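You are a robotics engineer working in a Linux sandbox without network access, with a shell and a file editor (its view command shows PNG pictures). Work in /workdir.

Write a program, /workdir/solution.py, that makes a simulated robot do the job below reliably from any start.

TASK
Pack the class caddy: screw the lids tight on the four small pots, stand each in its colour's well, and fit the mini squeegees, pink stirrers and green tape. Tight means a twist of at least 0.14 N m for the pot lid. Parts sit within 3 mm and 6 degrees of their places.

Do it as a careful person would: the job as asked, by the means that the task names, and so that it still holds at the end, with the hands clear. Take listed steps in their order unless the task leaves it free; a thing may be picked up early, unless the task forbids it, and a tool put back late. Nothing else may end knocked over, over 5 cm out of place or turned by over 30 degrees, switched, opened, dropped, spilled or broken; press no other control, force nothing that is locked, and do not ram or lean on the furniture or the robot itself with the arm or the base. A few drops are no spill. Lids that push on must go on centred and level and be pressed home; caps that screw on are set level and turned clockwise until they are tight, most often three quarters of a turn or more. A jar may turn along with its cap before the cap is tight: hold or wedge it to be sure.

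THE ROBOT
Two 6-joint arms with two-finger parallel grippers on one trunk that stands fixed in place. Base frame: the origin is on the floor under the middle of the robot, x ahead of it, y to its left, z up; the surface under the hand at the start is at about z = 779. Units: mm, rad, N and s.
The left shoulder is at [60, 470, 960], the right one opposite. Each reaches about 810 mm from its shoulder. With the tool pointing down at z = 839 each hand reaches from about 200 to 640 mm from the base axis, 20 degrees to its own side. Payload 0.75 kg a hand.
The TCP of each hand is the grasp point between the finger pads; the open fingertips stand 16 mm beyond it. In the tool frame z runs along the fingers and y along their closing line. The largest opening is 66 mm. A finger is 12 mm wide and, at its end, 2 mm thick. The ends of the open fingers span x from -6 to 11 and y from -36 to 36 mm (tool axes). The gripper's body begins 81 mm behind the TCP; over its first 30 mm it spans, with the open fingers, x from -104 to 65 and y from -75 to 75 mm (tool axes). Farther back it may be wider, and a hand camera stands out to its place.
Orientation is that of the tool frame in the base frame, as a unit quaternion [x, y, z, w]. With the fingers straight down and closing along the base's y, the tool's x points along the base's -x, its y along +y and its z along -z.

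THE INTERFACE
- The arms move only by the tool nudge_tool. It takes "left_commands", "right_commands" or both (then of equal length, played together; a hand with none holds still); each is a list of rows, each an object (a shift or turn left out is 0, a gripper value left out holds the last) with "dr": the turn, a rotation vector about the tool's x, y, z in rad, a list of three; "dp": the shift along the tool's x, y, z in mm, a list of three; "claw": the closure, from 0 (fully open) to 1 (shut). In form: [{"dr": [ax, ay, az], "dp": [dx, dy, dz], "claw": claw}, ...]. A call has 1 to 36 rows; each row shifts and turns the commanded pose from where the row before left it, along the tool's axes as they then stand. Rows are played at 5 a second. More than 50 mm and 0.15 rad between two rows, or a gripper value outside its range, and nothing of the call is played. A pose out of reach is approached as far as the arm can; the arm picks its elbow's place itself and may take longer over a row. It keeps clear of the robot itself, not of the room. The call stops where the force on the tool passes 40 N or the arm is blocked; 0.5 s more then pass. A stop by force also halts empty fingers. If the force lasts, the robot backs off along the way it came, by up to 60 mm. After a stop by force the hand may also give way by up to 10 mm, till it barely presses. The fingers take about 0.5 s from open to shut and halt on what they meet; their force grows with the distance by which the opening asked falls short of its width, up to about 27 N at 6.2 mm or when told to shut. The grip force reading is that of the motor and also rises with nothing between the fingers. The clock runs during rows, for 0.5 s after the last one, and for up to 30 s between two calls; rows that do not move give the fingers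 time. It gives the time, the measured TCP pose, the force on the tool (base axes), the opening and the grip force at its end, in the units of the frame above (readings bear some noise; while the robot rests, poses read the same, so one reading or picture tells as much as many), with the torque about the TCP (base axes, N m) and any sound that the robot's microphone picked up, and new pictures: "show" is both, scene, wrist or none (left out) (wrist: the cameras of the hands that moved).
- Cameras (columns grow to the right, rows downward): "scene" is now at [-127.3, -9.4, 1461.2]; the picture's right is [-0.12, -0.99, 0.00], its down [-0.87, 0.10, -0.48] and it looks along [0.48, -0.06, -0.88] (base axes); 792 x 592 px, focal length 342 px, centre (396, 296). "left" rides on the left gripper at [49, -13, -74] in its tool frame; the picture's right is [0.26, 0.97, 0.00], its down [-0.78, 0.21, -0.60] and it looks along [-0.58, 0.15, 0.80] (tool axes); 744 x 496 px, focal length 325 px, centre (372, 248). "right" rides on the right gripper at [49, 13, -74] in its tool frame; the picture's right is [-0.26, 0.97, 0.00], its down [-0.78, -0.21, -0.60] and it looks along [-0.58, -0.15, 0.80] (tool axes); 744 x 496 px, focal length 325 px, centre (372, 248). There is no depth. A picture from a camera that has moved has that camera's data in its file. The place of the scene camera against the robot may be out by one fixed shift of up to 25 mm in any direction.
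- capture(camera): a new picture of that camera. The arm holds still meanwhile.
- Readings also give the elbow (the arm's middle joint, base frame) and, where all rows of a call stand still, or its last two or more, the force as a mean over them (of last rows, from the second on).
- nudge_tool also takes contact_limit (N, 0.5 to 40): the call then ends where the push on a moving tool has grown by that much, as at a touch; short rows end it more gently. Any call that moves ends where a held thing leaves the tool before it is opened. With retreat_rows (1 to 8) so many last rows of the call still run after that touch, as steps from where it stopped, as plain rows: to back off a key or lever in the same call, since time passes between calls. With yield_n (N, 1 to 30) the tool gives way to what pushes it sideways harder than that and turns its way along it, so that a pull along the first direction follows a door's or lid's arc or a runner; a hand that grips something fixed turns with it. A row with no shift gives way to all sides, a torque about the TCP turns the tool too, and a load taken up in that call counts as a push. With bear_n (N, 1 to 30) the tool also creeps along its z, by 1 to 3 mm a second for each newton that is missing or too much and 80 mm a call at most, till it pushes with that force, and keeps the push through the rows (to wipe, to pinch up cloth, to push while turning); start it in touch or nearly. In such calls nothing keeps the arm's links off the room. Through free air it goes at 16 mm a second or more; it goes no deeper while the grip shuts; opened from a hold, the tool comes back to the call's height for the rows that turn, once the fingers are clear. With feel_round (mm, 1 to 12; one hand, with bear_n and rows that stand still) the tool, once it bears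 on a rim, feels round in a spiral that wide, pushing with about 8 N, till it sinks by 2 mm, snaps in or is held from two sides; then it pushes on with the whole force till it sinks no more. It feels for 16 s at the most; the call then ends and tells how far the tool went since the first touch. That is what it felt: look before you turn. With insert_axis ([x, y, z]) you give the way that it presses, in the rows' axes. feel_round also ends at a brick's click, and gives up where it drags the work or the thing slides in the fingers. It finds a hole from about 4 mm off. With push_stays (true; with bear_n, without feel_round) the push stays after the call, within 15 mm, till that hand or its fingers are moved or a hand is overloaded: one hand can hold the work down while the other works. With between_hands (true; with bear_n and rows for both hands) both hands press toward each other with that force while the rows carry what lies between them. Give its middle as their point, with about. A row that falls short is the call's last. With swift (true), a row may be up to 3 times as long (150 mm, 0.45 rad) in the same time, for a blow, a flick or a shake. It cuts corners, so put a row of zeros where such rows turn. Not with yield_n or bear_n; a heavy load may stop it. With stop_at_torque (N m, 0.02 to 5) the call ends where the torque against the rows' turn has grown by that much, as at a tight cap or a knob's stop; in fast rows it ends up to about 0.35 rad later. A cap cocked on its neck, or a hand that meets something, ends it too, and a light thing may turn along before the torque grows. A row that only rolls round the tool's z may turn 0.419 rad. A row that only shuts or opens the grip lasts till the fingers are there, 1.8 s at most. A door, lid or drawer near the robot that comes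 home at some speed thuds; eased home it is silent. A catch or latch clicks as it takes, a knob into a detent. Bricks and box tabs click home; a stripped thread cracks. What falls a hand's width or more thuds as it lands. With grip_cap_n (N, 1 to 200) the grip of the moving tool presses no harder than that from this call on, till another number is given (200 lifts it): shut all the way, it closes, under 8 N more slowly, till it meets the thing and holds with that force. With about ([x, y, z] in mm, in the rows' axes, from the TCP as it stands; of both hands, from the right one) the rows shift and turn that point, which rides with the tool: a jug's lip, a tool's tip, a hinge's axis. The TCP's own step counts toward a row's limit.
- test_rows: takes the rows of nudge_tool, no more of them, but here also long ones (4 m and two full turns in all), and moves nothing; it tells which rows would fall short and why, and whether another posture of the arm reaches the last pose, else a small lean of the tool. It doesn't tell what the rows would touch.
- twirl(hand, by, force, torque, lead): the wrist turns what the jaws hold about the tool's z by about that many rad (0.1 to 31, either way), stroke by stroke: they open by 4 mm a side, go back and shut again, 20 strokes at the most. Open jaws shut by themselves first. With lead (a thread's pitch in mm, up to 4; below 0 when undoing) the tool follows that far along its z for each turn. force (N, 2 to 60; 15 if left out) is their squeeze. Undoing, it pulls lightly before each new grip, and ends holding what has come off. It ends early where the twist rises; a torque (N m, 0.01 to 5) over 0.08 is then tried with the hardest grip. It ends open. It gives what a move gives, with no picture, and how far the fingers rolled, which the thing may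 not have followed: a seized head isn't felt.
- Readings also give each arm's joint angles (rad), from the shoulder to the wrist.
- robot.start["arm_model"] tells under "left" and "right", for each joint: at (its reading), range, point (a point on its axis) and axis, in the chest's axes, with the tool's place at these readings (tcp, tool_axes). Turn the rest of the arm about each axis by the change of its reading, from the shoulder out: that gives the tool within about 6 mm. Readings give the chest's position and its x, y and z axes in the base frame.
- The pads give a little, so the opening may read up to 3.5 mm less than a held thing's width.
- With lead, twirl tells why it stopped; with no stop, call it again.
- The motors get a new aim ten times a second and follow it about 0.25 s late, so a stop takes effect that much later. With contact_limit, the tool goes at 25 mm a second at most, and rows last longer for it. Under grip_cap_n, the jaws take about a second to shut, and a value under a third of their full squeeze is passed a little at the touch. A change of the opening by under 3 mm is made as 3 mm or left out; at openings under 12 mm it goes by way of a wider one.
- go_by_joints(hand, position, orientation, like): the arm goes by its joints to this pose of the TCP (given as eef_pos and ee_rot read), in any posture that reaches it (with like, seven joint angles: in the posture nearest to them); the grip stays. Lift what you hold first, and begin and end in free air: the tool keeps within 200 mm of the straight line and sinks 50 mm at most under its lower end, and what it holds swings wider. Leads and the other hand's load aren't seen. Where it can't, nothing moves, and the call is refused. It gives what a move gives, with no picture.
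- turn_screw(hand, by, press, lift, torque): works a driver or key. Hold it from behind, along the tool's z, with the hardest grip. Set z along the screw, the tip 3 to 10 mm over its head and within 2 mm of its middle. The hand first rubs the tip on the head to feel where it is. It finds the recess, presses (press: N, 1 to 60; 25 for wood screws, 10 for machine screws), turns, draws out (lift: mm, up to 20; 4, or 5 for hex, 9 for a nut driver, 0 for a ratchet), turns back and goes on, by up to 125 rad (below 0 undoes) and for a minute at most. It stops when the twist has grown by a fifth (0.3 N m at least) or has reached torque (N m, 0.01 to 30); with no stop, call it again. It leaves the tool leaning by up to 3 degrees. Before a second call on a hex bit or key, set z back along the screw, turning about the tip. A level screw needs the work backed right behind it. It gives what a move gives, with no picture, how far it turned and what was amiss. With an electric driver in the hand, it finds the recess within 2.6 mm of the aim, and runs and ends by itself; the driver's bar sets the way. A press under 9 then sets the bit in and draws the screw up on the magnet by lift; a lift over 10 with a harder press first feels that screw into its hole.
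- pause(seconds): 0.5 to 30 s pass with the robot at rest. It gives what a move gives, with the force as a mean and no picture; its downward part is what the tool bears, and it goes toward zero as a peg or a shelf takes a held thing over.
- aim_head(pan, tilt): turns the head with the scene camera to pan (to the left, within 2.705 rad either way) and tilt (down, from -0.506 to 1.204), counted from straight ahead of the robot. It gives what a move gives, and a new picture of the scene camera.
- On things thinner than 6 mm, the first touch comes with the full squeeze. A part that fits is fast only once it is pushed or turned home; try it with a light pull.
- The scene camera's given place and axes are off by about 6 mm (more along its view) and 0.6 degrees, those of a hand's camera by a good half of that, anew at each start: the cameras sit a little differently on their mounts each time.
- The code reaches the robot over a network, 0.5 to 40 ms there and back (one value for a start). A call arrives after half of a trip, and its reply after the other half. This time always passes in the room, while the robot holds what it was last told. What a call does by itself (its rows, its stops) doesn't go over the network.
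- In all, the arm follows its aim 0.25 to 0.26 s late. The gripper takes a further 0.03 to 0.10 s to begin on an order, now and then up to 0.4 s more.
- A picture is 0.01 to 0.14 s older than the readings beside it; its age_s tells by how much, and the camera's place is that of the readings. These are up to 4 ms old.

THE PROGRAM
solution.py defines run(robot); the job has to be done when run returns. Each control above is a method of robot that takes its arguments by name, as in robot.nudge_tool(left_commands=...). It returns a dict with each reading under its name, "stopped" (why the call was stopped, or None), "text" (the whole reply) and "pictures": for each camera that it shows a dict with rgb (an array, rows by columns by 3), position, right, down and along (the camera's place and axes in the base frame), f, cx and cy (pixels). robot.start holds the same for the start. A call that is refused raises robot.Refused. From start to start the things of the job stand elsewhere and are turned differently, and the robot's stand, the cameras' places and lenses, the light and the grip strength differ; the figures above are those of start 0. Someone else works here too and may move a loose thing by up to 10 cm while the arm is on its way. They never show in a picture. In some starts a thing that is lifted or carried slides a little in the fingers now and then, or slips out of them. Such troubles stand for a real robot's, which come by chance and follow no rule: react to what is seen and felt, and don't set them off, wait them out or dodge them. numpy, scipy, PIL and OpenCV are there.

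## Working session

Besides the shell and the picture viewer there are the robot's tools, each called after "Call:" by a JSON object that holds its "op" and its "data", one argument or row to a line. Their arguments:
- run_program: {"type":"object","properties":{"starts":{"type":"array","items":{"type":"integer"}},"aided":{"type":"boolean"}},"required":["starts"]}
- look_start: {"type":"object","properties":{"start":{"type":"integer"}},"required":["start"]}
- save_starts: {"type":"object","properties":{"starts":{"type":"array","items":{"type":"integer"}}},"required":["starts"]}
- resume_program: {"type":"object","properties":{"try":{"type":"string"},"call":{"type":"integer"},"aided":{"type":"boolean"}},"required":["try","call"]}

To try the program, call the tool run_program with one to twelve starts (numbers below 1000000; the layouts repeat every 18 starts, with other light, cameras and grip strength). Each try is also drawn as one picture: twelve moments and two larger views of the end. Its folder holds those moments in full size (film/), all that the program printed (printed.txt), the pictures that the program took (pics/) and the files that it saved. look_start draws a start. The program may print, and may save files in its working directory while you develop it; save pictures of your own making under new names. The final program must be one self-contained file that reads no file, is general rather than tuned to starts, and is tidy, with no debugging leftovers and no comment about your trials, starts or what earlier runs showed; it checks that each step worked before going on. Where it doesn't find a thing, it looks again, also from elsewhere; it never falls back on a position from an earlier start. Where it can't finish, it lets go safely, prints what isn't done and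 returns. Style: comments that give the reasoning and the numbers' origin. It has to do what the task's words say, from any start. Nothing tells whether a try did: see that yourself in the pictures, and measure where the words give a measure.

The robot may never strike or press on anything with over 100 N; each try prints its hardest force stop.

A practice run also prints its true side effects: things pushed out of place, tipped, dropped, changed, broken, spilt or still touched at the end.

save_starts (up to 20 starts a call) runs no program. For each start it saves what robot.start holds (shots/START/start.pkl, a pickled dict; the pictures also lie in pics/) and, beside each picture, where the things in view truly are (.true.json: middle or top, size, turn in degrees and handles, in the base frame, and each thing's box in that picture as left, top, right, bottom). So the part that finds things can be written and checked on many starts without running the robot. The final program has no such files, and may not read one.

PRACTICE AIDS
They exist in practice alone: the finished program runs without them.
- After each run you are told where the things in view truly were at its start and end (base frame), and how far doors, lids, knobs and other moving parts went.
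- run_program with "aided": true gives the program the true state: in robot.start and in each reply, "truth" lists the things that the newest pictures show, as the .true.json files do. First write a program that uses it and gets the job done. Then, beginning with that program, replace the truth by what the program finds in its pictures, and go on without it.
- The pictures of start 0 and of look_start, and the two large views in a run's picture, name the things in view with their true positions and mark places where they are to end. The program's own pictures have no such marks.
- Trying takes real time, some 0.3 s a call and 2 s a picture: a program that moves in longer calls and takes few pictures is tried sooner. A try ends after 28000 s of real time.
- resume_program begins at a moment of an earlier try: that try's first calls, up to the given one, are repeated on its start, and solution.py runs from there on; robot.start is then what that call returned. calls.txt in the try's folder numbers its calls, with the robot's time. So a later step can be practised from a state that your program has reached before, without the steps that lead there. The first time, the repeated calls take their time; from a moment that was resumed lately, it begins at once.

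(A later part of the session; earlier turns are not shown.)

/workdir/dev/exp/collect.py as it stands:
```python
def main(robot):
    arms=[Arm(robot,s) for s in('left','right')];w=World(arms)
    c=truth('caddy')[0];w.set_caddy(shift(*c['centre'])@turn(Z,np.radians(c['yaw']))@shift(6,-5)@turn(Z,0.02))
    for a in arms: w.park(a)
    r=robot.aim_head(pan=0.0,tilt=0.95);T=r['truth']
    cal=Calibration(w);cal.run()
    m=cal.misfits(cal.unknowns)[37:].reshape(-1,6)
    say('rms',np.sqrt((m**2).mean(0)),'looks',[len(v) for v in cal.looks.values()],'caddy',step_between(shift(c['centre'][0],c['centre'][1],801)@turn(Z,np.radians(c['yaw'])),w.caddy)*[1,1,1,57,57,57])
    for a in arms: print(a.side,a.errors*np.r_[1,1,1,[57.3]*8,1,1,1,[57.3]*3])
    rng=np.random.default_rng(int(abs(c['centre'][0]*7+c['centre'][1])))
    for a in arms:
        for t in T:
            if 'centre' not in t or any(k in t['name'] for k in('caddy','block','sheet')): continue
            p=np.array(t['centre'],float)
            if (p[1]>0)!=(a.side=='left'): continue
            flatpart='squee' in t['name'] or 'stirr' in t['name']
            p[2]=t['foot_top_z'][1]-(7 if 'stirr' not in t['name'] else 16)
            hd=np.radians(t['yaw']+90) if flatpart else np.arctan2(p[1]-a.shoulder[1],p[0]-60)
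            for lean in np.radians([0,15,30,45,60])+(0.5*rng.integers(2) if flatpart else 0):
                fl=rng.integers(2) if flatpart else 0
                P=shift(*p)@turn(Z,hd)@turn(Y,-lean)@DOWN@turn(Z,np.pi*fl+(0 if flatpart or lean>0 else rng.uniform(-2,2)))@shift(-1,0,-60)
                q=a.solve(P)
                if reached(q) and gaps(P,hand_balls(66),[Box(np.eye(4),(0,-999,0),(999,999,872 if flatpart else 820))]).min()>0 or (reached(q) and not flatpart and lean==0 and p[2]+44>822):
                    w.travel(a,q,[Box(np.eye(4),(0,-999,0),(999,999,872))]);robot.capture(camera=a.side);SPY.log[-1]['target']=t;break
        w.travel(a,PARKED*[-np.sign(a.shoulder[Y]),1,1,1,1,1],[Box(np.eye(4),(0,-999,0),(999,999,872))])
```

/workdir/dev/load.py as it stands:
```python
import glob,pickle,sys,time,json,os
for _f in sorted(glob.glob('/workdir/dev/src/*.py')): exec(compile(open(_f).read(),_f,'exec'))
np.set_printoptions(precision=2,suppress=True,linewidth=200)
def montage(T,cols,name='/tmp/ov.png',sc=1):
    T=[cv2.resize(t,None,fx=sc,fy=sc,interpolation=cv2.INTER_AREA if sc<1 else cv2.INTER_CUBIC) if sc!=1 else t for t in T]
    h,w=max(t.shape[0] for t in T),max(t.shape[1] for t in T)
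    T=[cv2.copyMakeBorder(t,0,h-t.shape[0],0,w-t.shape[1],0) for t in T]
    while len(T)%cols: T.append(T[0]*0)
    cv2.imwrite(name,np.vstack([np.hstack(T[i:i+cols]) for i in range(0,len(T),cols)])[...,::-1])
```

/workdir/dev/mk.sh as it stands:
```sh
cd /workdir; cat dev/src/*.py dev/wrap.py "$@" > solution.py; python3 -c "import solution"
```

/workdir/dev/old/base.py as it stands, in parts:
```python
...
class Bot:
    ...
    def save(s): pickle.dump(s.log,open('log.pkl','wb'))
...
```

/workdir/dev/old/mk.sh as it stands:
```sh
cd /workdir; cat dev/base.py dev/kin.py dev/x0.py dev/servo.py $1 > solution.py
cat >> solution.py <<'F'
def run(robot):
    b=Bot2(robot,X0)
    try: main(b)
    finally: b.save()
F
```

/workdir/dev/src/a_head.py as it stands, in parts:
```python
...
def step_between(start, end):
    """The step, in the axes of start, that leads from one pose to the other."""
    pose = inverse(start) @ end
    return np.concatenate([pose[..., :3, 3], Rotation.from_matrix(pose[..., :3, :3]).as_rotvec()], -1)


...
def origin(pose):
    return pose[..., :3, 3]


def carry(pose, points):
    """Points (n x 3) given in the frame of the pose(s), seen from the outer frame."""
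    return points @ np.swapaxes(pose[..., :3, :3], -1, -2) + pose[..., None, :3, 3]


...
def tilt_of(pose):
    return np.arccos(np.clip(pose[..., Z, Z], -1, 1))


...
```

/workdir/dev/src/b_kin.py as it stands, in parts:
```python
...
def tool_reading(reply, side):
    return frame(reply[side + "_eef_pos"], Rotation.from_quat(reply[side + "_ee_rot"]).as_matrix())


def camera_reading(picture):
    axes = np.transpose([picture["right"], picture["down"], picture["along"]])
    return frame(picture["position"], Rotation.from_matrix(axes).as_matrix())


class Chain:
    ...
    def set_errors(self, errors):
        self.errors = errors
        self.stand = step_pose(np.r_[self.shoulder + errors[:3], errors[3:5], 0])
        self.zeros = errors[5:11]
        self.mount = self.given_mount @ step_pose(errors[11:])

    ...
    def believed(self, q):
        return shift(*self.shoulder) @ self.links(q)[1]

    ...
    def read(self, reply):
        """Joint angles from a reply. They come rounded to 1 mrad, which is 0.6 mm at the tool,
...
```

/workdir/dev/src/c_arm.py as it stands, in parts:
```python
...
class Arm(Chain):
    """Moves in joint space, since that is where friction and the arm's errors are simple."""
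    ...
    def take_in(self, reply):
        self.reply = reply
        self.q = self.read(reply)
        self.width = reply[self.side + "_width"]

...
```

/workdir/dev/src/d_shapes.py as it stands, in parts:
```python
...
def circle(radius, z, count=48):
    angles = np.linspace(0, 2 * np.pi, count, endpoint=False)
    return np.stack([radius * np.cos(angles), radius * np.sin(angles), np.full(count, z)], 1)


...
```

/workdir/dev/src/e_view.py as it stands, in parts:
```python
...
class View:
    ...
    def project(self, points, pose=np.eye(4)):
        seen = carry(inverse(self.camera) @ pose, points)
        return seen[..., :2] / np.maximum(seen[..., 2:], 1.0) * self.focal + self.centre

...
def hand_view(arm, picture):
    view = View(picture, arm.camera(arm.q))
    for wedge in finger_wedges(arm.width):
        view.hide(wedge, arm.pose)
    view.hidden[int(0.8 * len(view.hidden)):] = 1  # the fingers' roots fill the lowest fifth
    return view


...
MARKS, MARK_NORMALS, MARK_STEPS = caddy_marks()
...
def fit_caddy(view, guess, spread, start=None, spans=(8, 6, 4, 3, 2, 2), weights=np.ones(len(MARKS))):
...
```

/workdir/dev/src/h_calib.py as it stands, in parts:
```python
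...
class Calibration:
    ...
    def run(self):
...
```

```bash
cd /workdir; python3 - <<'E'
import pickle
log=pickle.load(open('runs/016_start0/log.pkl','rb'))
for r in log:
    if r['name']=='aim_head':
        for t in r['truth']: print(t)
E
sed -i "s/p\[2\]=t\['foot_top_z'\]\[1\]-/p[2]=t['centre'][2]+t['size'][2]\/2-/" dev/exp/collect.py; sh dev/mk.sh dev/exp/collect.py
```

```text
{'name': 'class caddy', 'centre': [438.0, 44.0, 800.0], 'size': [250.0, 125.0, 42.0], 'yaw': -97.0, 'tilt': 0, 'foot_top_z': [779.0, 821.0]}
{'name': 'red paste pot', 'centre': [280.0, 167.0, 797.0], 'size': [44.0, 44.0, 36.0], 'yaw': 171.0, 'tilt': 0, 'foot_top_z': [779.0, 815.0]}
{'name': 'yellow paste pot', 'centre': [415.0, 285.0, 797.0], 'size': [44.0, 44.0, 36.0], 'yaw': -96.0, 'tilt': 0, 'foot_top_z': [779.0, 815.0]}
{'name': 'white paste pot', 'centre': [312.0, 288.0, 797.0], 'size': [44.0, 44.0, 36.0], 'yaw': -155.0, 'tilt': 0, 'foot_top_z': [779.0, 815.0]}
{'name': 'blue paste pot', 'centre': [489.0, 253.0, 797.0], 'size': [44.0, 44.0, 36.0], 'yaw': -1.0, 'tilt': 0, 'foot_top_z': [779.0, 815.0]}
{'name': 'mini squeegee', 'centre': [400.0, -193.0, 810.0], 'size': [36.0, 9.0, 52.0], 'yaw': -100.0, 'tilt': 0, 'foot_top_z': [784.0, 836.0]}
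{'name': 'paddle stirrer', 'centre': [390.0, -249.0, 826.0], 'size': [16.0, 4.0, 85.0], 'yaw': -100.0, 'tilt': 0, 'foot_top_z': [784.0, 869.0]}
{'name': 'mini squeegee', 'centre': [449.0, -202.0, 810.0], 'size': [36.0, 9.0, 52.0], 'yaw': -100.0, 'tilt': 0, 'foot_top_z': [784.0, 836.0]}
{'name': 'paddle stirrer', 'centre': [439.0, -258.0, 826.0], 'size': [16.0, 4.0, 85.0], 'yaw': -100.0, 'tilt': 0, 'foot_top_z': [784.0, 869.0]}
{'name': 'green tape roll', 'centre': [266.0, -225.0, 786.0], 'size': [41.0, 41.0, 15.0], 'yaw': -122.0, 'tilt': 0, 'foot_top_z': [779.0, 794.0]}
{'name': 'pot lid', 'centre': [281.0, 90.0, 785.0], 'size': [46.0, 46.0, 12.0], 'yaw': -164.0, 'tilt': 0, 'foot_top_z': [779.0, 791.0]}
{'name': 'pot lid', 'centre': [219.0, -5.0, 785.0], 'size': [46.0, 46.0, 12.0], 'yaw': -126.0, 'tilt': 0, 'foot_top_z': [779.0, 791.0]}
{'name': 'pot lid', 'centre': [235.0, 234.0, 785.0], 'size': [46.0, 46.0, 12.0], 'yaw': 173.0, 'tilt': 0, 'foot_top_z': [779.0, 791.0]}
{'name': 'pot lid', 'centre': [279.0, -95.0, 785.0], 'size': [46.0, 46.0, 12.0], 'yaw': -61.0, 'tilt': 0, 'foot_top_z': [779.0, 791.0]}
{'name': 'drying block', 'centre': [421.0, -221.0, 793.0], 'size': [104.0, 90.0, 29.0], 'yaw': -100.0, 'tilt': 0, 'foot_top_z': [779.0, 808.0]}
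{'name': 'screen transfer', 'centre': [703.0, -450.0, 789.0], 'corners': [[850.0, -678.0, 789.0], [850.0, -221.0, 789.0], [556.0, -221.0, 789.0], [556.0, -678.0, 789.0]], 'top_z': 789.0, 'own_corners': [[556.0, -221.0, 789.0], [556.0, -678.0, 789.0], [850.0, -678.0, 789.0], [850.0, -221.0, 789.0]], 'lies_open': 0.99}
```

```bash
cd /workdir; sed -i "s/if 'centre' not in t or/if 'size' not in t or/" dev/exp/collect.py; sh dev/mk.sh dev/exp/collect.py
```

```text
(no output)
```

Call:
{"op": "run_program", "data": {
  "starts": [1,2,3,8],
  "aided": true
}}

```text
start 1: the program ran to its end; ended at 157 s after 91 calls; force stops 0; side effects: none; picture: runs/017_start1/film.png
truly, at the start (base frame, mm): class caddy middle [465.0, -65.0, 800.0], turned -90.0 degrees; red paste pot middle [334.0, 108.0, 797.0], turned -61.0 degrees; yellow paste pot middle [480.0, 191.0, 797.0], turned -166.0 degrees; white paste pot middle [347.0, 184.0, 797.0], turned 91.0 degrees; blue paste pot middle [461.0, 118.0, 797.0], turned -71.0 degrees; mini squeegee middle [383.0, -259.0, 810.0], turned -94.0 degrees; paddle stirrer middle [379.0, -316.0, 826.0], turned -94.0 degrees; mini squeegee middle [433.0, -263.0, 810.0], turned -94.0 degrees; paddle stirrer middle [428.0, -320.0, 826.0], turned -94.0 degrees; green tape roll middle [547.0, -300.0, 787.0], turned 97.0 degrees; pot lid middle [315.0, 6.0, 785.0], turned 123.0 degrees; pot lid middle [331.0, -160.0, 785.0], turned -115.0 degrees; pot lid middle [305.0, -301.0, 785.0], turned 82.0 degrees; pot lid middle [449.0, -395.0, 785.0], turned -136.0 degrees; drying block middle [406.0, -285.0, 793.0], turned -94.0 degrees
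truly, at the end (base frame, mm): class caddy middle [465.0, -65.0, 800.0], turned -90.0 degrees; red paste pot middle [334.0, 108.0, 797.0], turned -61.0 degrees; yellow paste pot middle [480.0, 191.0, 797.0], turned -166.0 degrees; white paste pot middle [347.0, 184.0, 797.0], turned 91.0 degrees; blue paste pot middle [461.0, 118.0, 797.0], turned -71.0 degrees; mini squeegee middle [389.0, -271.0, 810.0], turned -84.0 degrees; paddle stirrer middle [395.0, -328.0, 826.0], turned -84.0 degrees; mini squeegee middle [439.0, -266.0, 810.0], turned -84.0 degrees; paddle stirrer middle [446.0, -323.0, 827.0], turned -84.0 degrees; green tape roll middle [547.0, -300.0, 787.0], turned 97.0 degrees; pot lid middle [315.0, 6.0, 785.0], turned 123.0 degrees; pot lid middle [331.0, -160.0, 785.0], turned -115.0 degrees; pot lid middle [305.0, -301.0, 785.0], turned 82.0 degrees; pot lid middle [449.0, -395.0, 785.0], turned -136.0 degrees; drying block middle [417.0, -292.0, 793.0], turned -84.0 degrees
[51 99] rms [2.05 2.18 1.49 0.52 0.34 0.74] looks [8, 8] caddy [ 2.67  3.56  0.    0.    0.   -0.15]
left [-1.19  2.39 -0.36  0.11 -0.01  1.92 -0.54 -0.1  -6.18 -0.69  1.57  1.63 -0.37  0.49 -0.18 -0.1  -0.07]
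right [-1.15 -3.38 -1.54  0.14 -0.42 -1.16  0.24 -0.09  2.83 -0.64  0.05  0.79 -0.23 -2.71 -0.35  0.01 -0.01]
[91 157] end; cpu 10 pictures 31

start 2: the program ran to its end; ended at 189 s after 107 calls; force stops 0; side effects: none; picture: runs/017_start2/film.png
truly, at the start (base frame, mm): class caddy middle [540.0, 20.0, 800.0], turned -85.0 degrees; red paste pot middle [421.0, 46.0, 797.0], turned -177.0 degrees; yellow paste pot middle [583.0, 302.0, 797.0], turned -30.0 degrees; white paste pot middle [436.0, 270.0, 797.0], turned 74.0 degrees; blue paste pot middle [546.0, 225.0, 797.0], turned -104.0 degrees; mini squeegee middle [485.0, -153.0, 810.0], turned -90.0 degrees; paddle stirrer middle [485.0, -210.0, 826.0], turned -90.0 degrees; mini squeegee middle [535.0, -153.0, 810.0], turned -90.0 degrees; paddle stirrer middle [535.0, -210.0, 826.0], turned -90.0 degrees; green tape roll middle [462.0, -286.0, 786.0], turned -60.0 degrees; pot lid middle [323.0, 81.0, 785.0], turned -29.0 degrees; pot lid middle [407.0, 192.0, 785.0], turned -20.0 degrees; pot lid middle [369.0, -44.0, 785.0], turned -91.0 degrees; pot lid middle [367.0, -207.0, 785.0], turned 177.0 degrees; drying block middle [510.0, -177.0, 793.0], turned -90.0 degrees
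truly, at the end (base frame, mm): class caddy middle [540.0, 20.0, 800.0], turned -85.0 degrees; red paste pot middle [421.0, 46.0, 797.0], turned -177.0 degrees; yellow paste pot middle [583.0, 302.0, 797.0], turned -30.0 degrees; white paste pot middle [436.0, 270.0, 797.0], turned 74.0 degrees; blue paste pot middle [546.0, 225.0, 797.0], turned -104.0 degrees; mini squeegee middle [412.0, -222.0, 810.0], turned -87.0 degrees; paddle stirrer middle [413.0, -281.0, 827.0], turned -87.0 degrees; mini squeegee middle [462.0, -220.0, 810.0], turned -87.0 degrees; paddle stirrer middle [463.0, -277.0, 826.0], turned -87.0 degrees; green tape roll middle [454.0, -317.0, 786.0], turned -39.0 degrees; pot lid middle [323.0, 81.0, 785.0], turned -29.0 degrees; pot lid middle [407.0, 192.0, 785.0], turned -20.0 degrees; pot lid middle [369.0, -44.0, 785.0], turned -91.0 degrees; pot lid middle [367.0, -207.0, 785.0], turned 177.0 degrees; drying block middle [437.0, -246.0, 793.0], turned -87.0 degrees
[63 139] rms [0.49 0.5  0.69 0.57 0.19 0.25] looks [8, 8] caddy [-0.8  -0.73  0.    0.    0.   -0.11]
left [-0.62 -2.   -0.24  0.37 -0.59 -0.77  0.36 -0.03  2.4   0.22  1.35  3.56  2.34  1.08 -0.05  0.02 -0.01]
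right [-0.42  0.   -0.98 -0.15  0.02  0.37 -0.23 -0.   -0.88  0.11  0.54 -2.74  0.79  3.21  0.14 -0.16 -0.07]
[107 189] end; cpu 10 pictures 32

start 3: the program ran to its end; ended at 165 s after 105 calls; force stops 0; side effects: none; picture: runs/017_start3/film.png
truly, at the start (base frame, mm): class caddy middle [516.0, -109.0, 800.0], turned -92.0 degrees; red paste pot middle [375.0, 94.0, 797.0], turned 67.0 degrees; yellow paste pot middle [576.0, 150.0, 797.0], turned -179.0 degrees; white paste pot middle [456.0, 140.0, 797.0], turned -111.0 degrees; blue paste pot middle [574.0, 75.0, 797.0], turned -58.0 degrees; mini squeegee middle [490.0, -292.0, 810.0], turned -83.0 degrees; paddle stirrer middle [497.0, -349.0, 826.0], turned -83.0 degrees; mini squeegee middle [540.0, -286.0, 810.0], turned -83.0 degrees; paddle stirrer middle [547.0, -343.0, 826.0], turned -83.0 degrees; green tape roll middle [387.0, -446.0, 786.0], turned -124.0 degrees; pot lid middle [371.0, -26.0, 785.0], turned 10.0 degrees; pot lid middle [383.0, -99.0, 785.0], turned 10.0 degrees; pot lid middle [372.0, -173.0, 785.0], turned -22.0 degrees; pot lid middle [369.0, -287.0, 785.0], turned -110.0 degrees; drying block middle [518.0, -313.0, 793.0], turned -83.0 degrees
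truly, at the end (base frame, mm): class caddy middle [516.0, -109.0, 800.0], turned -92.0 degrees; red paste pot middle [375.0, 94.0, 797.0], turned 67.0 degrees; yellow paste pot middle [576.0, 150.0, 797.0], turned -179.0 degrees; white paste pot middle [456.0, 140.0, 797.0], turned -111.0 degrees; blue paste pot middle [574.0, 75.0, 797.0], turned -58.0 degrees; mini squeegee middle [491.0, -292.0, 810.0], turned -84.0 degrees; paddle stirrer middle [496.0, -349.0, 827.0], turned -84.0 degrees; mini squeegee middle [539.0, -286.0, 810.0], turned -84.0 degrees; paddle stirrer middle [546.0, -343.0, 826.0], turned -84.0 degrees; green tape roll middle [387.0, -446.0, 786.0], turned -124.0 degrees; pot lid middle [371.0, -26.0, 785.0], turned 10.0 degrees; pot lid middle [383.0, -99.0, 785.0], turned 10.0 degrees; pot lid middle [372.0, -173.0, 785.0], turned -22.0 degrees; pot lid middle [369.0, -287.0, 785.0], turned -110.0 degrees; drying block middle [518.0, -313.0, 793.0], turned -84.0 degrees
[63 112] rms [0.62 0.54 0.58 0.76 0.43 0.5 ] looks [8, 8] caddy [ 0.82 -1.84  0.    0.    0.    0.47]
left [ 0.01 -2.89  1.11  0.3   0.37 -0.73  0.02 -0.77  2.67  1.97  1.97 -0.37 -0.55  8.62 -0.49  0.06  0.07]
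right [ -0.96   1.43  -1.49  -0.34  -0.05   1.13  -0.12  -0.13  -3.15   0.52   3.61  -1.94   0.23 -11.05   0.22  -0.02   0.05]
[105 165] end; cpu 11 pictures 33

start 8: the program ran to its end; ended at 202 s after 112 calls; force stops 0; side effects: none; picture: runs/017_start8/film.png
truly, at the start (base frame, mm): class caddy middle [588.0, -19.0, 800.0], turned -84.0 degrees; red paste pot middle [408.0, 183.0, 797.0], turned 51.0 degrees; yellow paste pot middle [636.0, 166.0, 797.0], turned 82.0 degrees; white paste pot middle [486.0, 184.0, 797.0], turned 55.0 degrees; blue paste pot middle [414.0, 87.0, 797.0], turned 78.0 degrees; mini squeegee middle [515.0, -245.0, 810.0], turned -79.0 degrees; paddle stirrer middle [526.0, -301.0, 826.0], turned -79.0 degrees; mini squeegee middle [564.0, -235.0, 810.0], turned -79.0 degrees; paddle stirrer middle [575.0, -291.0, 826.0], turned -79.0 degrees; green tape roll middle [654.0, -254.0, 787.0], turned 169.0 degrees; pot lid middle [562.0, 230.0, 785.0], turned 111.0 degrees; pot lid middle [435.0, 9.0, 785.0], turned -93.0 degrees; pot lid middle [491.0, -376.0, 785.0], turned -143.0 degrees; pot lid middle [437.0, -136.0, 785.0], turned -115.0 degrees; drying block middle [544.0, -264.0, 793.0], turned -79.0 degrees
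truly, at the end (base frame, mm): class caddy middle [588.0, -19.0, 800.0], turned -84.0 degrees; red paste pot middle [408.0, 183.0, 797.0], turned 51.0 degrees; yellow paste pot middle [636.0, 166.0, 797.0], turned 82.0 degrees; white paste pot middle [486.0, 184.0, 797.0], turned 55.0 degrees; blue paste pot middle [414.0, 87.0, 797.0], turned 78.0 degrees; mini squeegee middle [529.0, -254.0, 810.0], turned -66.0 degrees; paddle stirrer middle [552.0, -305.0, 826.0], turned -66.0 degrees; mini squeegee middle [574.0, -233.0, 810.0], turned -66.0 degrees; paddle stirrer middle [598.0, -285.0, 827.0], turned -66.0 degrees; green tape roll middle [654.0, -254.0, 787.0], turned 169.0 degrees; pot lid middle [562.0, 230.0, 785.0], turned 111.0 degrees; pot lid middle [435.0, 9.0, 785.0], turned -93.0 degrees; pot lid middle [491.0, -376.0, 785.0], turned -143.0 degrees; pot lid middle [437.0, -136.0, 785.0], turned -115.0 degrees; drying block middle [561.0, -266.0, 793.0], turned -66.0 degrees
[65 130] rms [0.84 0.54 0.55 0.31 0.29 0.32] looks [8, 8] caddy [ 1.71 -1.99  0.    0.    0.   -0.79]
left [-1.95 -1.57 -0.24  0.46 -0.09 -1.42 -0.24  0.15  3.48 -0.78 -0.09 -0.57  1.89  3.25 -0.3   0.12  0.09]
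right [ 1.22  0.27 -1.73 -0.06  0.23 -0.71 -0.46 -0.03  1.04  2.06  3.23 -0.24  0.77  4.35 -0.33  0.09  0.11]
[112 202] end; cpu 11 pictures 34
```

```bash
cd /workdir; cat >> dev/load.py <<'E'
def loadlog(run):
    if not run.startswith('/'): run=sorted(glob.glob('/workdir/runs/'+run))[0]
    return pickle.load(open(run+'/log.pkl','rb'))
def pic(r,c=None):
    p=dict(r['pictures'][c or next(iter(r['pictures']))]);p['rgb']=cv2.imdecode(p['jpg'],1);return p
class FakeRobot:
    def __init__(s,start): s.start=start
def arm_at(log,i,side,errors_from=-1):
    a=Arm(FakeRobot(log[0]),side);j=i
    while 'left_eef_pos' not in log[j]: j-=1
    a.take_in(log[j]);a.set_errors(log[errors_from]['arms'][side]['errors']);return a
E
cat > /tmp/t4.py <<'E'
exec(open('/workdir/dev/load.py').read())
for s in (1,2,3,8):
    log=loadlog(f'017_start{s}');last=None
    for i,r in enumerate(log):
        b=[t for t in r.get('truth',[]) if 'block' in t['name']]
        if b and (last is None or (b[0]['centre'],b[0]['yaw'])!=last):
            last=(b[0]['centre'],b[0]['yaw']);a=arm_at(log,i,'right')
            print(s,i,r['name'],last,'right tcp',origin(a.pose),'lean',np.degrees(np.pi-tilt_of(a.pose)).round(),r['stack'][-3:],[ (x['target']['name'],x['target']['centre']) for x in log[i:i+4] if 'target' in x][:1])
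    print({c:(p['f'],p['cx'],p['cy']) for c,p in log[0]['pictures'].items()})
E
python3 /tmp/t4.py
```

```text
1 0 start ([406.0, -285.0, 793.0], -94.0) right tcp [ 349.89 -341.34 1112.29] lean 3.0 ['_run_module_as_main', '_run_code', 'run'] []
1 77 nudge_tool ([417.0, -292.0, 793.0], -84.0) right tcp [ 547.24 -299.81  844.34] lean 1.0 ['follow', 'send', 'play'] [('green tape roll', [547.0, -300.0, 787.0])]
{'scene': (320.9, 396.0, 296.0), 'right': (325.3, 372.0, 248.0), 'left': (325.3, 372.0, 248.0)}
2 0 start ([510.0, -177.0, 793.0], -90.0) right tcp [ 374.71 -182.3   994.57] lean 1.0 ['_run_module_as_main', '_run_code', 'run'] []
2 97 nudge_tool ([440.0, -244.0, 794.0], -87.0) right tcp [ 459.58 -283.22  845.8 ] lean 0.0 ['follow', 'send', 'play'] [('green tape roll', [462.0, -286.0, 786.0])]
2 99 nudge_tool ([437.0, -246.0, 793.0], -87.0) right tcp [ 462.88 -282.83  897.82] lean 0.0 ['follow', 'send', 'play'] [('pot lid', [369.0, -44.0, 785.0])]
{'scene': (327.2, 396.0, 296.0), 'right': (325.3, 372.0, 248.0), 'left': (325.3, 372.0, 248.0)}
3 0 start ([518.0, -313.0, 793.0], -83.0) right tcp [ 342.58 -356.33 1067.25] lean 3.0 ['_run_module_as_main', '_run_code', 'run'] []
3 87 nudge_tool ([518.0, -313.0, 793.0], -84.0) right tcp [ 388.1  -444.51  847.98] lean 1.0 ['follow', 'send', 'play'] [('green tape roll', [387.0, -446.0, 786.0])]
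{'scene': (378.9, 396.0, 296.0), 'right': (325.3, 372.0, 248.0), 'left': (325.3, 372.0, 248.0)}
8 0 start ([544.0, -264.0, 793.0], -79.0) right tcp [ 338.02 -246.01 1088.77] lean 3.0 ['_run_module_as_main', '_run_code', 'run'] []
8 102 nudge_tool ([561.0, -266.0, 793.0], -66.0) right tcp [ 640.8  -258.71  845.45] lean 15.0 ['follow', 'send', 'play'] [('green tape roll', [654.0, -254.0, 787.0])]
{'scene': (345.3, 396.0, 296.0), 'right': (325.3, 372.0, 248.0), 'left': (325.3, 372.0, 248.0)}
```

```bash
cd /workdir; cat > /tmp/t5.py <<'E'
exec(open('/workdir/dev/load.py').read())
log=loadlog('017_start1');T=[]
cad=[r for r in log if 'world' in r][-1]['world']['caddy']
for i,r in enumerate(log):
    if r['name']=='capture' and 'look' in r['stack']:
        side=r['args']['camera'];a=arm_at(log,i,side);v=hand_view(a,pic(r))
        f=fit_caddy(v,cad,[40,40,40,.2,.2,.2])
        print(i,side,f.count,round(f.support,2),step_between(cad,f.pose)*[1,1,1,1e3,1e3,1e3],r['pictures'][side]['age_s'],a.q,a.q-log[i-1]['arms'][side]['q'])
        im=v.rgb.copy()
        for x in v.project(MARKS,cad): cv2.circle(im,tuple(np.round(x).astype(int).tolist()),1,(0,255,0),-1)
        T.append(im)
montage(T,4,sc=.55)
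E
python3 /tmp/t5.py
```

```text
5 left 372 0.96 [-1.66 -1.47 -0.25 -0.84  1.6  -1.63] 0.083 [-0.47  1.05  0.42 -0.86  1.69 -0.85] [-0.28  1.22 -1.29 -0.85  0.09 -0.87]
9 left 279 0.92 [-0.19  0.29 -0.32 -0.35 -0.32  0.79] 0.088 [-1.35  0.66  1.11  0.8   1.35  0.83] [-0.01  0.02  0.1   0.02 -0.1  -0.06]
11 left 349 0.89 [ 0.08  0.   -0.68 -0.06  0.56  0.55] 0.09 [-1.35  0.49  1.46  0.81  0.94 -1.93] [ 0.01 -0.17  0.35  0.01 -0.4  -2.76]
15 left 351 0.97 [-0.3   0.03  0.17 -0.87 -0.06  2.16] 0.11 [-0.76  0.29  1.76 -0.78  0.42 -2.57] [ 0.    0.02  0.02 -0.05 -0.05  0.08]
17 left 291 0.99 [-0.22 -0.42  1.2   7.67  0.25 -1.37] 0.083 [-0.55  0.9   0.72 -0.75  1.42 -2.54] [ 0.21  0.61 -1.05  0.02  1.    0.02]
19 left 375 0.95 [-0.02  0.13  0.39  2.13 -0.09  2.19] 0.112 [-0.5   0.55  1.3  -0.74  1.26  0.48] [ 0.05 -0.34  0.58  0.01 -0.16  3.02]
23 left 351 0.9 [ 0.97  0.4  -0.28 -1.91 -0.02 -1.95] 0.09 [-1.36  0.84  0.8   0.7   1.55 -0.49] [ 0.    0.01  0.16  0.01 -0.13 -0.09]
25 left 227 0.91 [ 1.65  1.03  0.77  2.71  0.29 -3.9 ] 0.083 [-1.27  0.94  0.59  0.62  1.53 -2.31] [ 0.09  0.1  -0.21 -0.08 -0.02 -1.82]
28 right 348 0.97 [-0.3  -0.1  -0.16 -0.2   1.52  0.5 ] 0.086 [ 0.4   0.59  1.2   0.61  1.39 -0.39] [ 0.21  0.75 -0.5   0.6  -0.21 -0.39]
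31 right 306 0.96 [ 0.    0.22 -0.06 -0.85 -1.45 -0.66] 0.097 [ 1.26  0.81  0.79 -0.69  1.6  -2.81] [ 0.86  0.21 -0.38 -1.29  0.17 -2.44]
33 right 269 0.97 [-0.23 -0.34  0.32 -1.2  -1.46 -2.64] 0.117 [ 1.31  0.27  1.79 -0.89  1.02 -0.28] [ 0.05 -0.53  1.   -0.19 -0.58  2.52]
37 right 307 0.97 [-0.04  0.12  0.03  3.43 -0.61  0.82] 0.092 [0.3  0.31 1.77 0.91 1.   1.81] [-0.    0.07  0.09  0.06 -0.09 -0.14]
41 right 321 0.9 [ 0.21 -0.36  0.19  0.94 -0.94 -1.55] 0.115 [ 1.18 -0.04  2.21 -0.93  0.66  2.02] [-0.    0.11  0.1  -0.16 -0.14  0.23]
45 right 315 0.92 [ 0.22 -0.23  0.21 -0.92  0.21  0.29] 0.097 [ 0.17  0.09  2.12  1.08  0.96 -0.14] [ 0.    0.08  0.08  0.1  -0.08 -0.17]
47 right 252 0.97 [ 0.21  0.28  0.18 -3.95 -0.25 -0.11] 0.087 [ 0.89  0.88  0.57 -0.18  1.85  1.56] [ 0.72  0.79 -1.55 -1.26  0.88  1.7 ]
50 right 358 0.96 [ 0.17 -0.04 -0.37 -0.16 -0.35 -0.91] 0.106 [ 1.33  0.74  1.03 -0.73  1.48  1.5 ] [ 0.   -0.01  0.05 -0.01 -0.04  0.03]
```

View /tmp/ov.png

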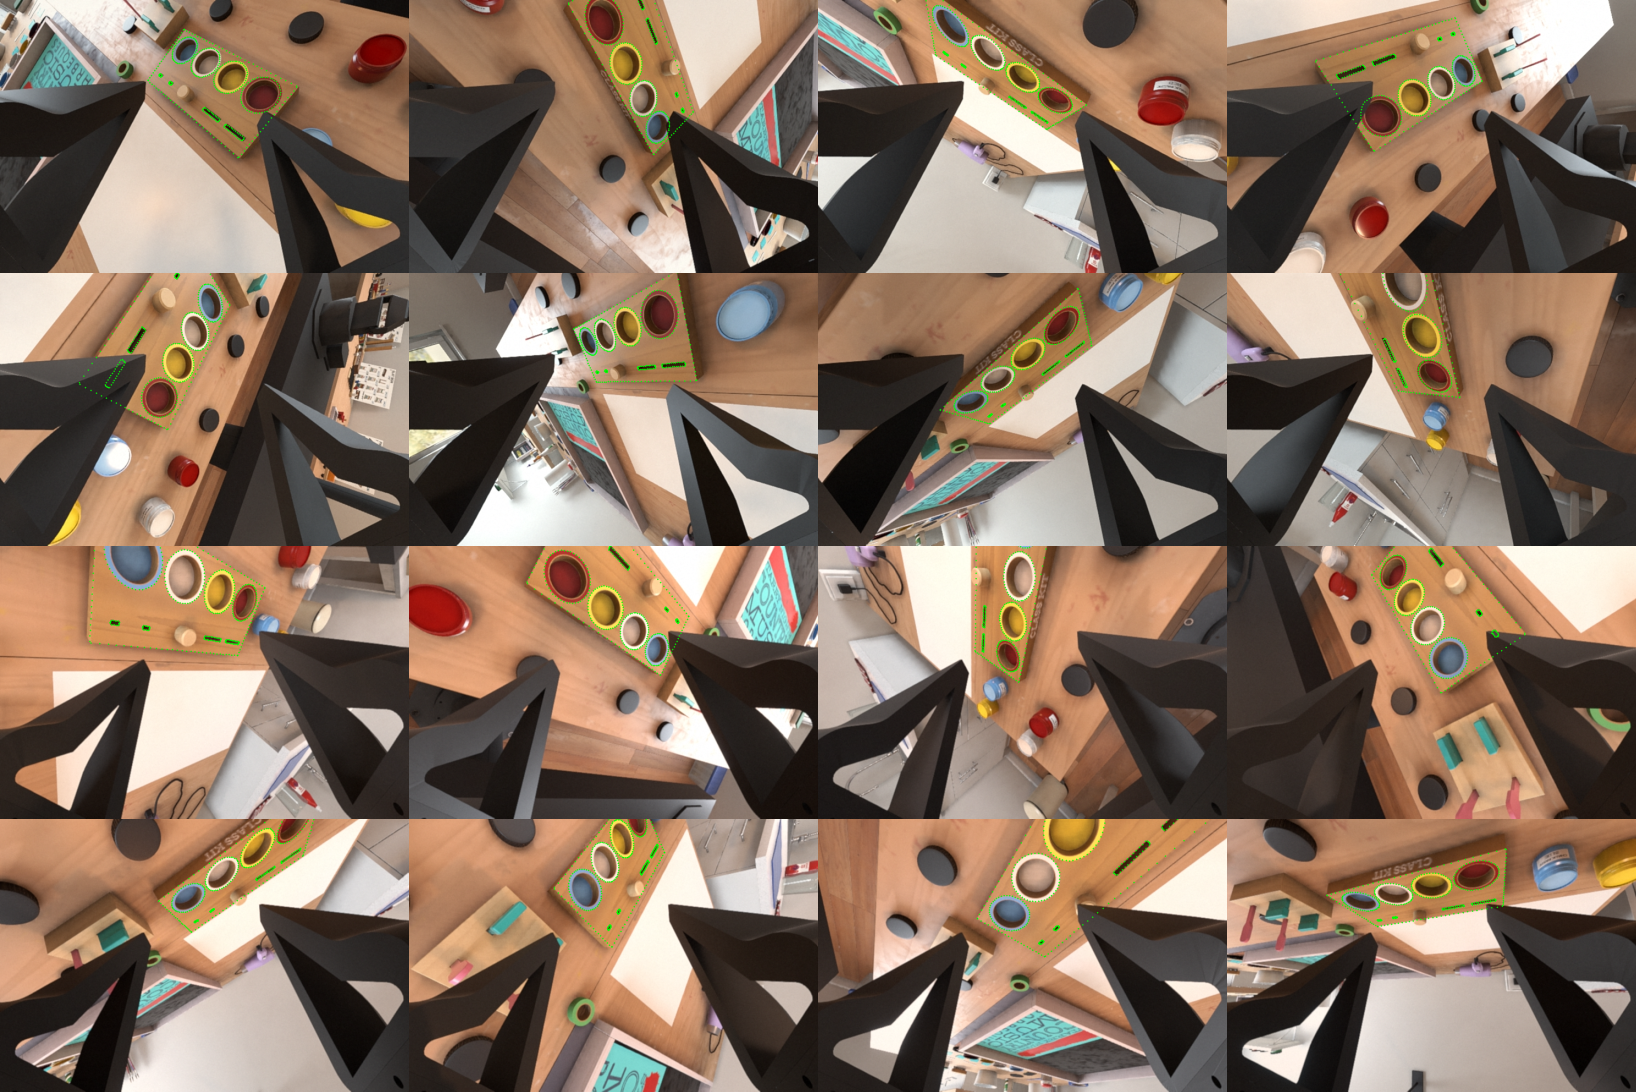

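```bash
cd /workdir; cat > /tmp/t6.py <<'E'
exec(open('/workdir/dev/load.py').read())
for s in (1,8):
  log=loadlog(f'017_start{s}')
  for i,r in enumerate(log):
    if r['name']=='capture' and 'look' in r['stack']:
        side=r['args']['camera'];a=arm_at(log,i,side)
        print(s,i,side,step_between(tool_reading(log[i-1],side)@a.given_mount,camera_reading(r['pictures'][side]))*[1,1,1,1e3,1e3,1e3],'fk',step_between(a.believed(a.q),tool_reading(log[i-1],side))*[1,1,1,1e3,1e3,1e3],'lead',((r['arms'][side]['aim_q']-a.q)*1000).round())
print(log[5].keys(),log[5]['more'])
E
python3 /tmp/t6.py
```

```text
1 5 left [ 0.34 -0.67  0.08 -0.56  0.32 -1.06] fk [ 0.09  0.04 -0.03 -1.54  0.24 -0.73] lead [ -1. -26.  57.  10. -17.  18.]
1 9 left [ 2.36 -0.88 -0.14 -1.49  0.33 -0.14] fk [ 0.03  0.15  0.07 -0.71 -0.14  0.35] lead [ 2.  7.  8.  1. -9.  2.]
1 11 left [-0.09 -0.68  0.57 -0.76 -0.23 -0.6 ] fk [ 0.17  0.01  0.09  0.97 -1.25 -0.54] lead [  2. -17.   4.   2.  -1.  -0.]
1 15 left [ 1.48 -2.52 -0.7   0.39 -1.48 -1.23] fk [ 0.08 -0.11  0.01 -1.35 -0.9   0.1 ] lead [ -2.  11.   2.  19.  -3. -19.]
1 17 left [ 0.87 -2.06 -0.99 -0.6  -0.23 -0.98] fk [ 0.08  0.02  0.04 -0.47 -1.01 -0.36] lead [-2.  1. -2.  8. -0. -1.]
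1 19 left [ 1.15 -0.19  0.39  1.   -0.79  0.79] fk [-0.02 -0.16 -0.01 -0.47 -0.73 -1.3 ] lead [ -1. -26.   8.  13. -10.  -5.]
1 23 left [ 1.39 -0.24  1.   -0.96 -1.63 -1.16] fk [ 0.09  0.12 -0.12 -2.02 -0.95 -0.52] lead [ 2.  7. 13.  5. -9. -2.]
1 25 left [ 0.1  -1.41 -0.11 -0.58 -1.08 -0.14] fk [-0.    0.03  0.03  0.26 -0.04 -1.59] lead [ 1. -1. 13.  2. -4. -5.]
1 28 right [-0.58  0.09 -0.22 -1.79 -1.41 -0.64] fk [-0.03  0.05  0.07 -1.53 -0.89  0.33] lead [-3.  2. -7.  9. -6. -8.]
1 31 right [-0.72 -0.15 -0.63  0.35 -0.77  2.63] fk [-0.13  0.02 -0.01  2.26 -0.82 -0.63] lead [-0. -3. -4.  4. -2. -3.]
1 33 right [-0.32  0.18 -0.17  1.66 -0.43 -0.18] fk [ 0.06  0.12  0.02  0.91 -1.02  0.81] lead [  4. -19.   4.   3.  -6.   6.]
1 37 right [-0.07 -0.1  -0.35 -1.09 -0.24  1.79] fk [ 0.02 -0.05  0.07  0.48  0.85 -0.07] lead [-1. 10.  4.  4. -2.  1.]
1 41 right [-0.5  -0.25 -0.35  0.45 -0.27 -0.22] fk [-0.05  0.06  0.01  0.96 -2.    1.69] lead [-1.  9.  0.  7. -1. -3.]
1 45 right [-0.65  0.02 -0.28 -2.44  0.96 -1.18] fk [-0.07 -0.    0.03  0.02  0.63  0.83] lead [ 2.  8.  5.  2. -8. -5.]
1 47 right [ 0.17 -0.39 -0.56 -0.65 -0.39 -0.09] fk [-0.04  0.02 -0.1  -0.85  0.55  0.38] lead [-3.  6. -9.  1.  3.  6.]
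1 50 right [ 0.07 -0.28 -0.79  0.4  -0.83  0.31] fk [ 0.07 -0.04  0.02  0.21 -1.32  1.71] lead [ -4. -29.   2.   4.  -1.   4.]
8 5 left [-2.91 -0.05 -0.67 -1.09  1.24 -0.92] fk [ 0.07 -0.12 -0.11 -0.63 -0.96  0.57] lead [  6.  13. -15.   2.  -1.   7.]
8 9 left [-2.64 -0.11 -1.27 -1.01  2.14 -0.61] fk [-0.13  0.01 -0.05 -0.43 -0.48 -0.67] lead [ -0. -15.  -3.  11.   2.  -5.]
8 13 left [-0.77  1.31 -0.69  0.43  0.2  -0.53] fk [ 0.02 -0.03  0.01 -0.59 -1.87 -1.66] lead [ 2.  7.  2.  6. -6. -5.]
8 17 left [-0.56  1.08 -0.28 -2.32  1.24  0.06] fk [ 0.04  0.14 -0.01  0.03 -0.36 -0.79] lead [ 0. 10.  1.  4.  4. -3.]
8 21 left [-2.57  1.8  -0.47 -0.3   2.   -0.73] fk [ 0.18 -0.03  0.19  0.36 -0.65 -0.92] lead [ 2. 10.  4. 11. -6. -8.]
8 24 left [-2.85 -0.28 -1.26 -2.96  4.58  0.2 ] fk [-0.09  0.01 -0.01  2.56 -0.35  0.93] lead [ -3. -30.  24.   9. -20.   8.]
8 28 left [-3.56  0.18 -0.86 -2.79  2.19 -0.34] fk [-0.05  0.03  0.06  0.83  0.2   0.35] lead [  0.  12.   8.  11.  -6. -11.]
8 30 left [-2.5   1.95 -0.28 -1.17  1.34 -1.51] fk [-0.05  0.02  0.02 -0.33 -0.32 -0.73] lead [  3. -18.  -2.   0.   0.   9.]
8 35 left [-3.6   0.4  -0.78 -2.45  2.78  1.2 ] fk [-0.15  0.14 -0.08  1.57 -0.09 -0.4 ] lead [-3.  6.  6.  3. -7.  3.]
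8 38 right [-0.39 -0.2  -0.35 -1.26 -0.11  0.54] fk [-0.17  0.17  0.03 -1.28  0.92 -0.03] lead [  1.  16. -34.   0.   5.  11.]
8 42 right [-0.53  1.09  0.01  0.48  1.86 -0.  ] fk [-0.12  0.15 -0.11 -0.48 -0.6   1.13] lead [  1. -32.  11.  -5.  -6.   4.]
8 46 right [ 0.55  0.83 -0.07  0.03  1.73 -0.15] fk [-0.14 -0.05 -0.07 -0.69 -1.57  0.65] lead [-1.  4.  7.  6. -5. -5.]
8 50 right [ 0.21 -0.08 -0.58  1.59  2.63  2.24] fk [-0.04 -0.1   0.05  0.92 -0.91  0.31] lead [  1.  -8.  25.  -0. -13.  -7.]
8 54 right [ 0.66 -0.15 -0.67 -0.11  1.6   1.3 ] fk [-0.08 -0.04  0.06 -0.08 -1.16 -0.33] lead [ -2. -35.  18.  -2. -10.   6.]
8 58 right [-0.92  0.6  -0.35  0.44 -0.    1.74] fk [-0.18 -0.01  0.19  0.31 -1.28 -0.6 ] lead [-2.  5.  6.  1. -6. -3.]
8 62 right [ 0.45  0.78  0.   -0.01  1.56  0.59] fk [-0.03  0.08 -0.07 -0.21 -1.18  0.61] lead [ -2.   2.  19.  -9. -20.  11.]
8 64 right [ 0.59  0.39 -0.26  0.94  1.87  1.15] fk [ 0.06  0.15 -0.06 -0.01 -1.58 -0.2 ] lead [ -8. -23.   7.  10. -12.  -4.]
dict_keys(['stopped', 'taken', 'truth', 'pictures', 'more', 'name', 'args', 'arms', 'world', 'stack']) ['taken']
```

```bash
cd /workdir; cat > /tmp/t7.py <<'E'
exec(open('/workdir/dev/load.py').read())
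D=[]
for run in ('016_start0','017_start1','017_start2','017_start3','017_start8'):
  log=loadlog(run)
  for side,sg in(('left',-1),('right',1)):
    W=[]
    for i,r in enumerate(log):
      if r['name']=='capture' and r['args']['camera']==side:
        W.append(r['pictures'][side]['position']-carry(tool_reading(log[i-1],side),np.array([[49,13*sg,-74.]]))[0])
      if r['name']=='nudge_tool' and side+'_commands' in r['args']:
        a=arm_at(log,i,side);q0=r['arms'][side]['q'];aim=r['arms'][side]['aim_q']
        nxt=log[i+1] if i+1<len(log) else r
        if r['args'][side+'_commands']==36: continue
        D.append(np.r_[a.q,a.q-q0,aim-a.q,step_between(a.believed(a.q),a.believed(aim)),int(run[-1])])
    print(run,side,np.mean(W,0),np.std(W,0))
D=np.array(D);np.save('/tmp/D.npy',D)
q,dq,l=D[:,:6],D[:,6:12],D[:,12:18]*1000
ok=(q[:,2]>0.9)&(q[:,4]>0.6)
for j in range(6):
    for s in(-1,1):
        m=ok&(dq[:,j]*s>0.03);print(j,s,m.sum(),np.percentile(l[m,j],[5,25,50,75,95]),[np.median(l[m&(D[:,-1]==k),j]).round() for k in(0,1,2,3,8)])
for lo,hi in((.4,.6),(.6,.8),(.8,1.1),(1.1,1.5),(1.5,2.5)):
    m=(q[:,2]>lo)&(q[:,2]<hi)
    print(lo,hi,[ (np.percentile(l[m&(dq[:,j]*s>0.03),j],[15,50,85]).round().tolist()) for j in(1,2) for s in(-1,1)])
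E
python3 /tmp/t7.py
```

```text
016_start0 left [-1.41  0.55  0.19] [0.41 0.31 0.17]
016_start0 right [ 0.   -0.28 -0.8 ] [0.41 0.23 0.22]
017_start1 left [ 1.23 -0.7   0.17] [0.36 0.33 0.31]
017_start1 right [ 0.33  0.08 -0.54] [0.4  0.36 0.18]
017_start2 left [-1.16 -0.28  0.33] [0.26 0.24 0.27]
017_start2 right [ 0.07 -0.06 -0.7 ] [0.3  0.3  0.21]
017_start3 left [0.36 1.76 0.42] [0.34 0.28 0.18]
017_start3 right [ 0.6   0.79 -2.46] [1.22 1.17 0.54]
017_start8 left [-0.94  1.32  0.33] [0.27 0.35 0.21]
017_start8 right [-0.09  0.04 -0.86] [0.37 0.27 0.22]
0 -1 61 [-5.12 -3.06 -0.48  1.03  4.76] [np.float64(-0.0), np.float64(-0.0), np.float64(0.0), np.float64(-1.0), np.float64(-2.0)]
0 1 55 [-14.78  -6.02  -2.56  -0.55   2.9 ] [np.float64(-3.0), np.float64(-3.0), np.float64(-4.0), np.float64(-3.0), np.float64(-5.0)]
1 -1 125 [-28.52 -22.11 -16.03 -11.26  -5.96] [np.float64(-13.0), np.float64(-15.0), np.float64(-18.0), np.float64(-18.0), np.float64(-20.0)]
1 1 85 [-0.67  3.37  6.82  9.89 12.49] [np.float64(8.0), np.float64(8.0), np.float64(7.0), np.float64(6.0), np.float64(5.0)]
2 -1 90 [-23.21 -11.62  -8.05  -1.36   5.9 ] [np.float64(-9.0), np.float64(-8.0), np.float64(-9.0), np.float64(-11.0), np.float64(-4.0)]
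2 1 138 [-3.07  2.22  7.5  10.91 18.55] [np.float64(10.0), np.float64(7.0), np.float64(7.0), np.float64(8.0), np.float64(6.0)]
3 -1 49 [-9.8  -4.12  0.75  4.09 14.28] [np.float64(-1.0), np.float64(-1.0), np.float64(1.0), np.float64(0.0), np.float64(1.0)]
3 1 59 [-6.85  0.47  4.09  9.09 17.2 ] [np.float64(-1.0), np.float64(4.0), np.float64(4.0), np.float64(4.0), np.float64(10.0)]
4 -1 137 [-13.64  -8.12  -5.71  -2.59   2.59] [np.float64(-5.0), np.float64(-6.0), np.float64(-6.0), np.float64(-6.0), np.float64(-6.0)]
4 1 107 [-8.27 -2.81  0.72  4.4  12.06] [np.float64(3.0), np.float64(-0.0), np.float64(0.0), np.float64(-1.0), np.float64(-1.0)]
5 -1 86 [-11.85  -7.54  -4.44  -0.02   5.12] [np.float64(-2.0), np.float64(-2.0), np.float64(-7.0), np.float64(-2.0), np.float64(-5.0)]
5 1 90 [-11.08  -3.99   1.5    5.98  10.98] [np.float64(2.0), np.float64(1.0), np.float64(2.0), np.float64(3.0), np.float64(-4.0)]
0.4 0.6 [[-41.0, -27.0, -12.0], [-21.0, -9.0, 5.0], [-9.0, 15.0, 36.0], [28.0, 31.0, 34.0]]
0.6 0.8 [[-33.0, -27.0, -24.0], [-5.0, 3.0, 13.0], [-10.0, -1.0, 7.0], [1.0, 13.0, 25.0]]
0.8 1.1 [[-32.0, -23.0, -17.0], [-5.0, 3.0, 10.0], [-19.0, -7.0, 5.0], [-2.0, 6.0, 18.0]]
1.1 1.5 [[-28.0, -22.0, -16.0], [2.0, 5.0, 10.0], [-13.0, -7.0, 2.0], [1.0, 8.0, 17.0]]
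1.5 2.5 [[-21.0, -15.0, -8.0], [4.0, 8.0, 11.0], [-14.0, -8.0, -2.0], [0.0, 7.0, 12.0]]
```

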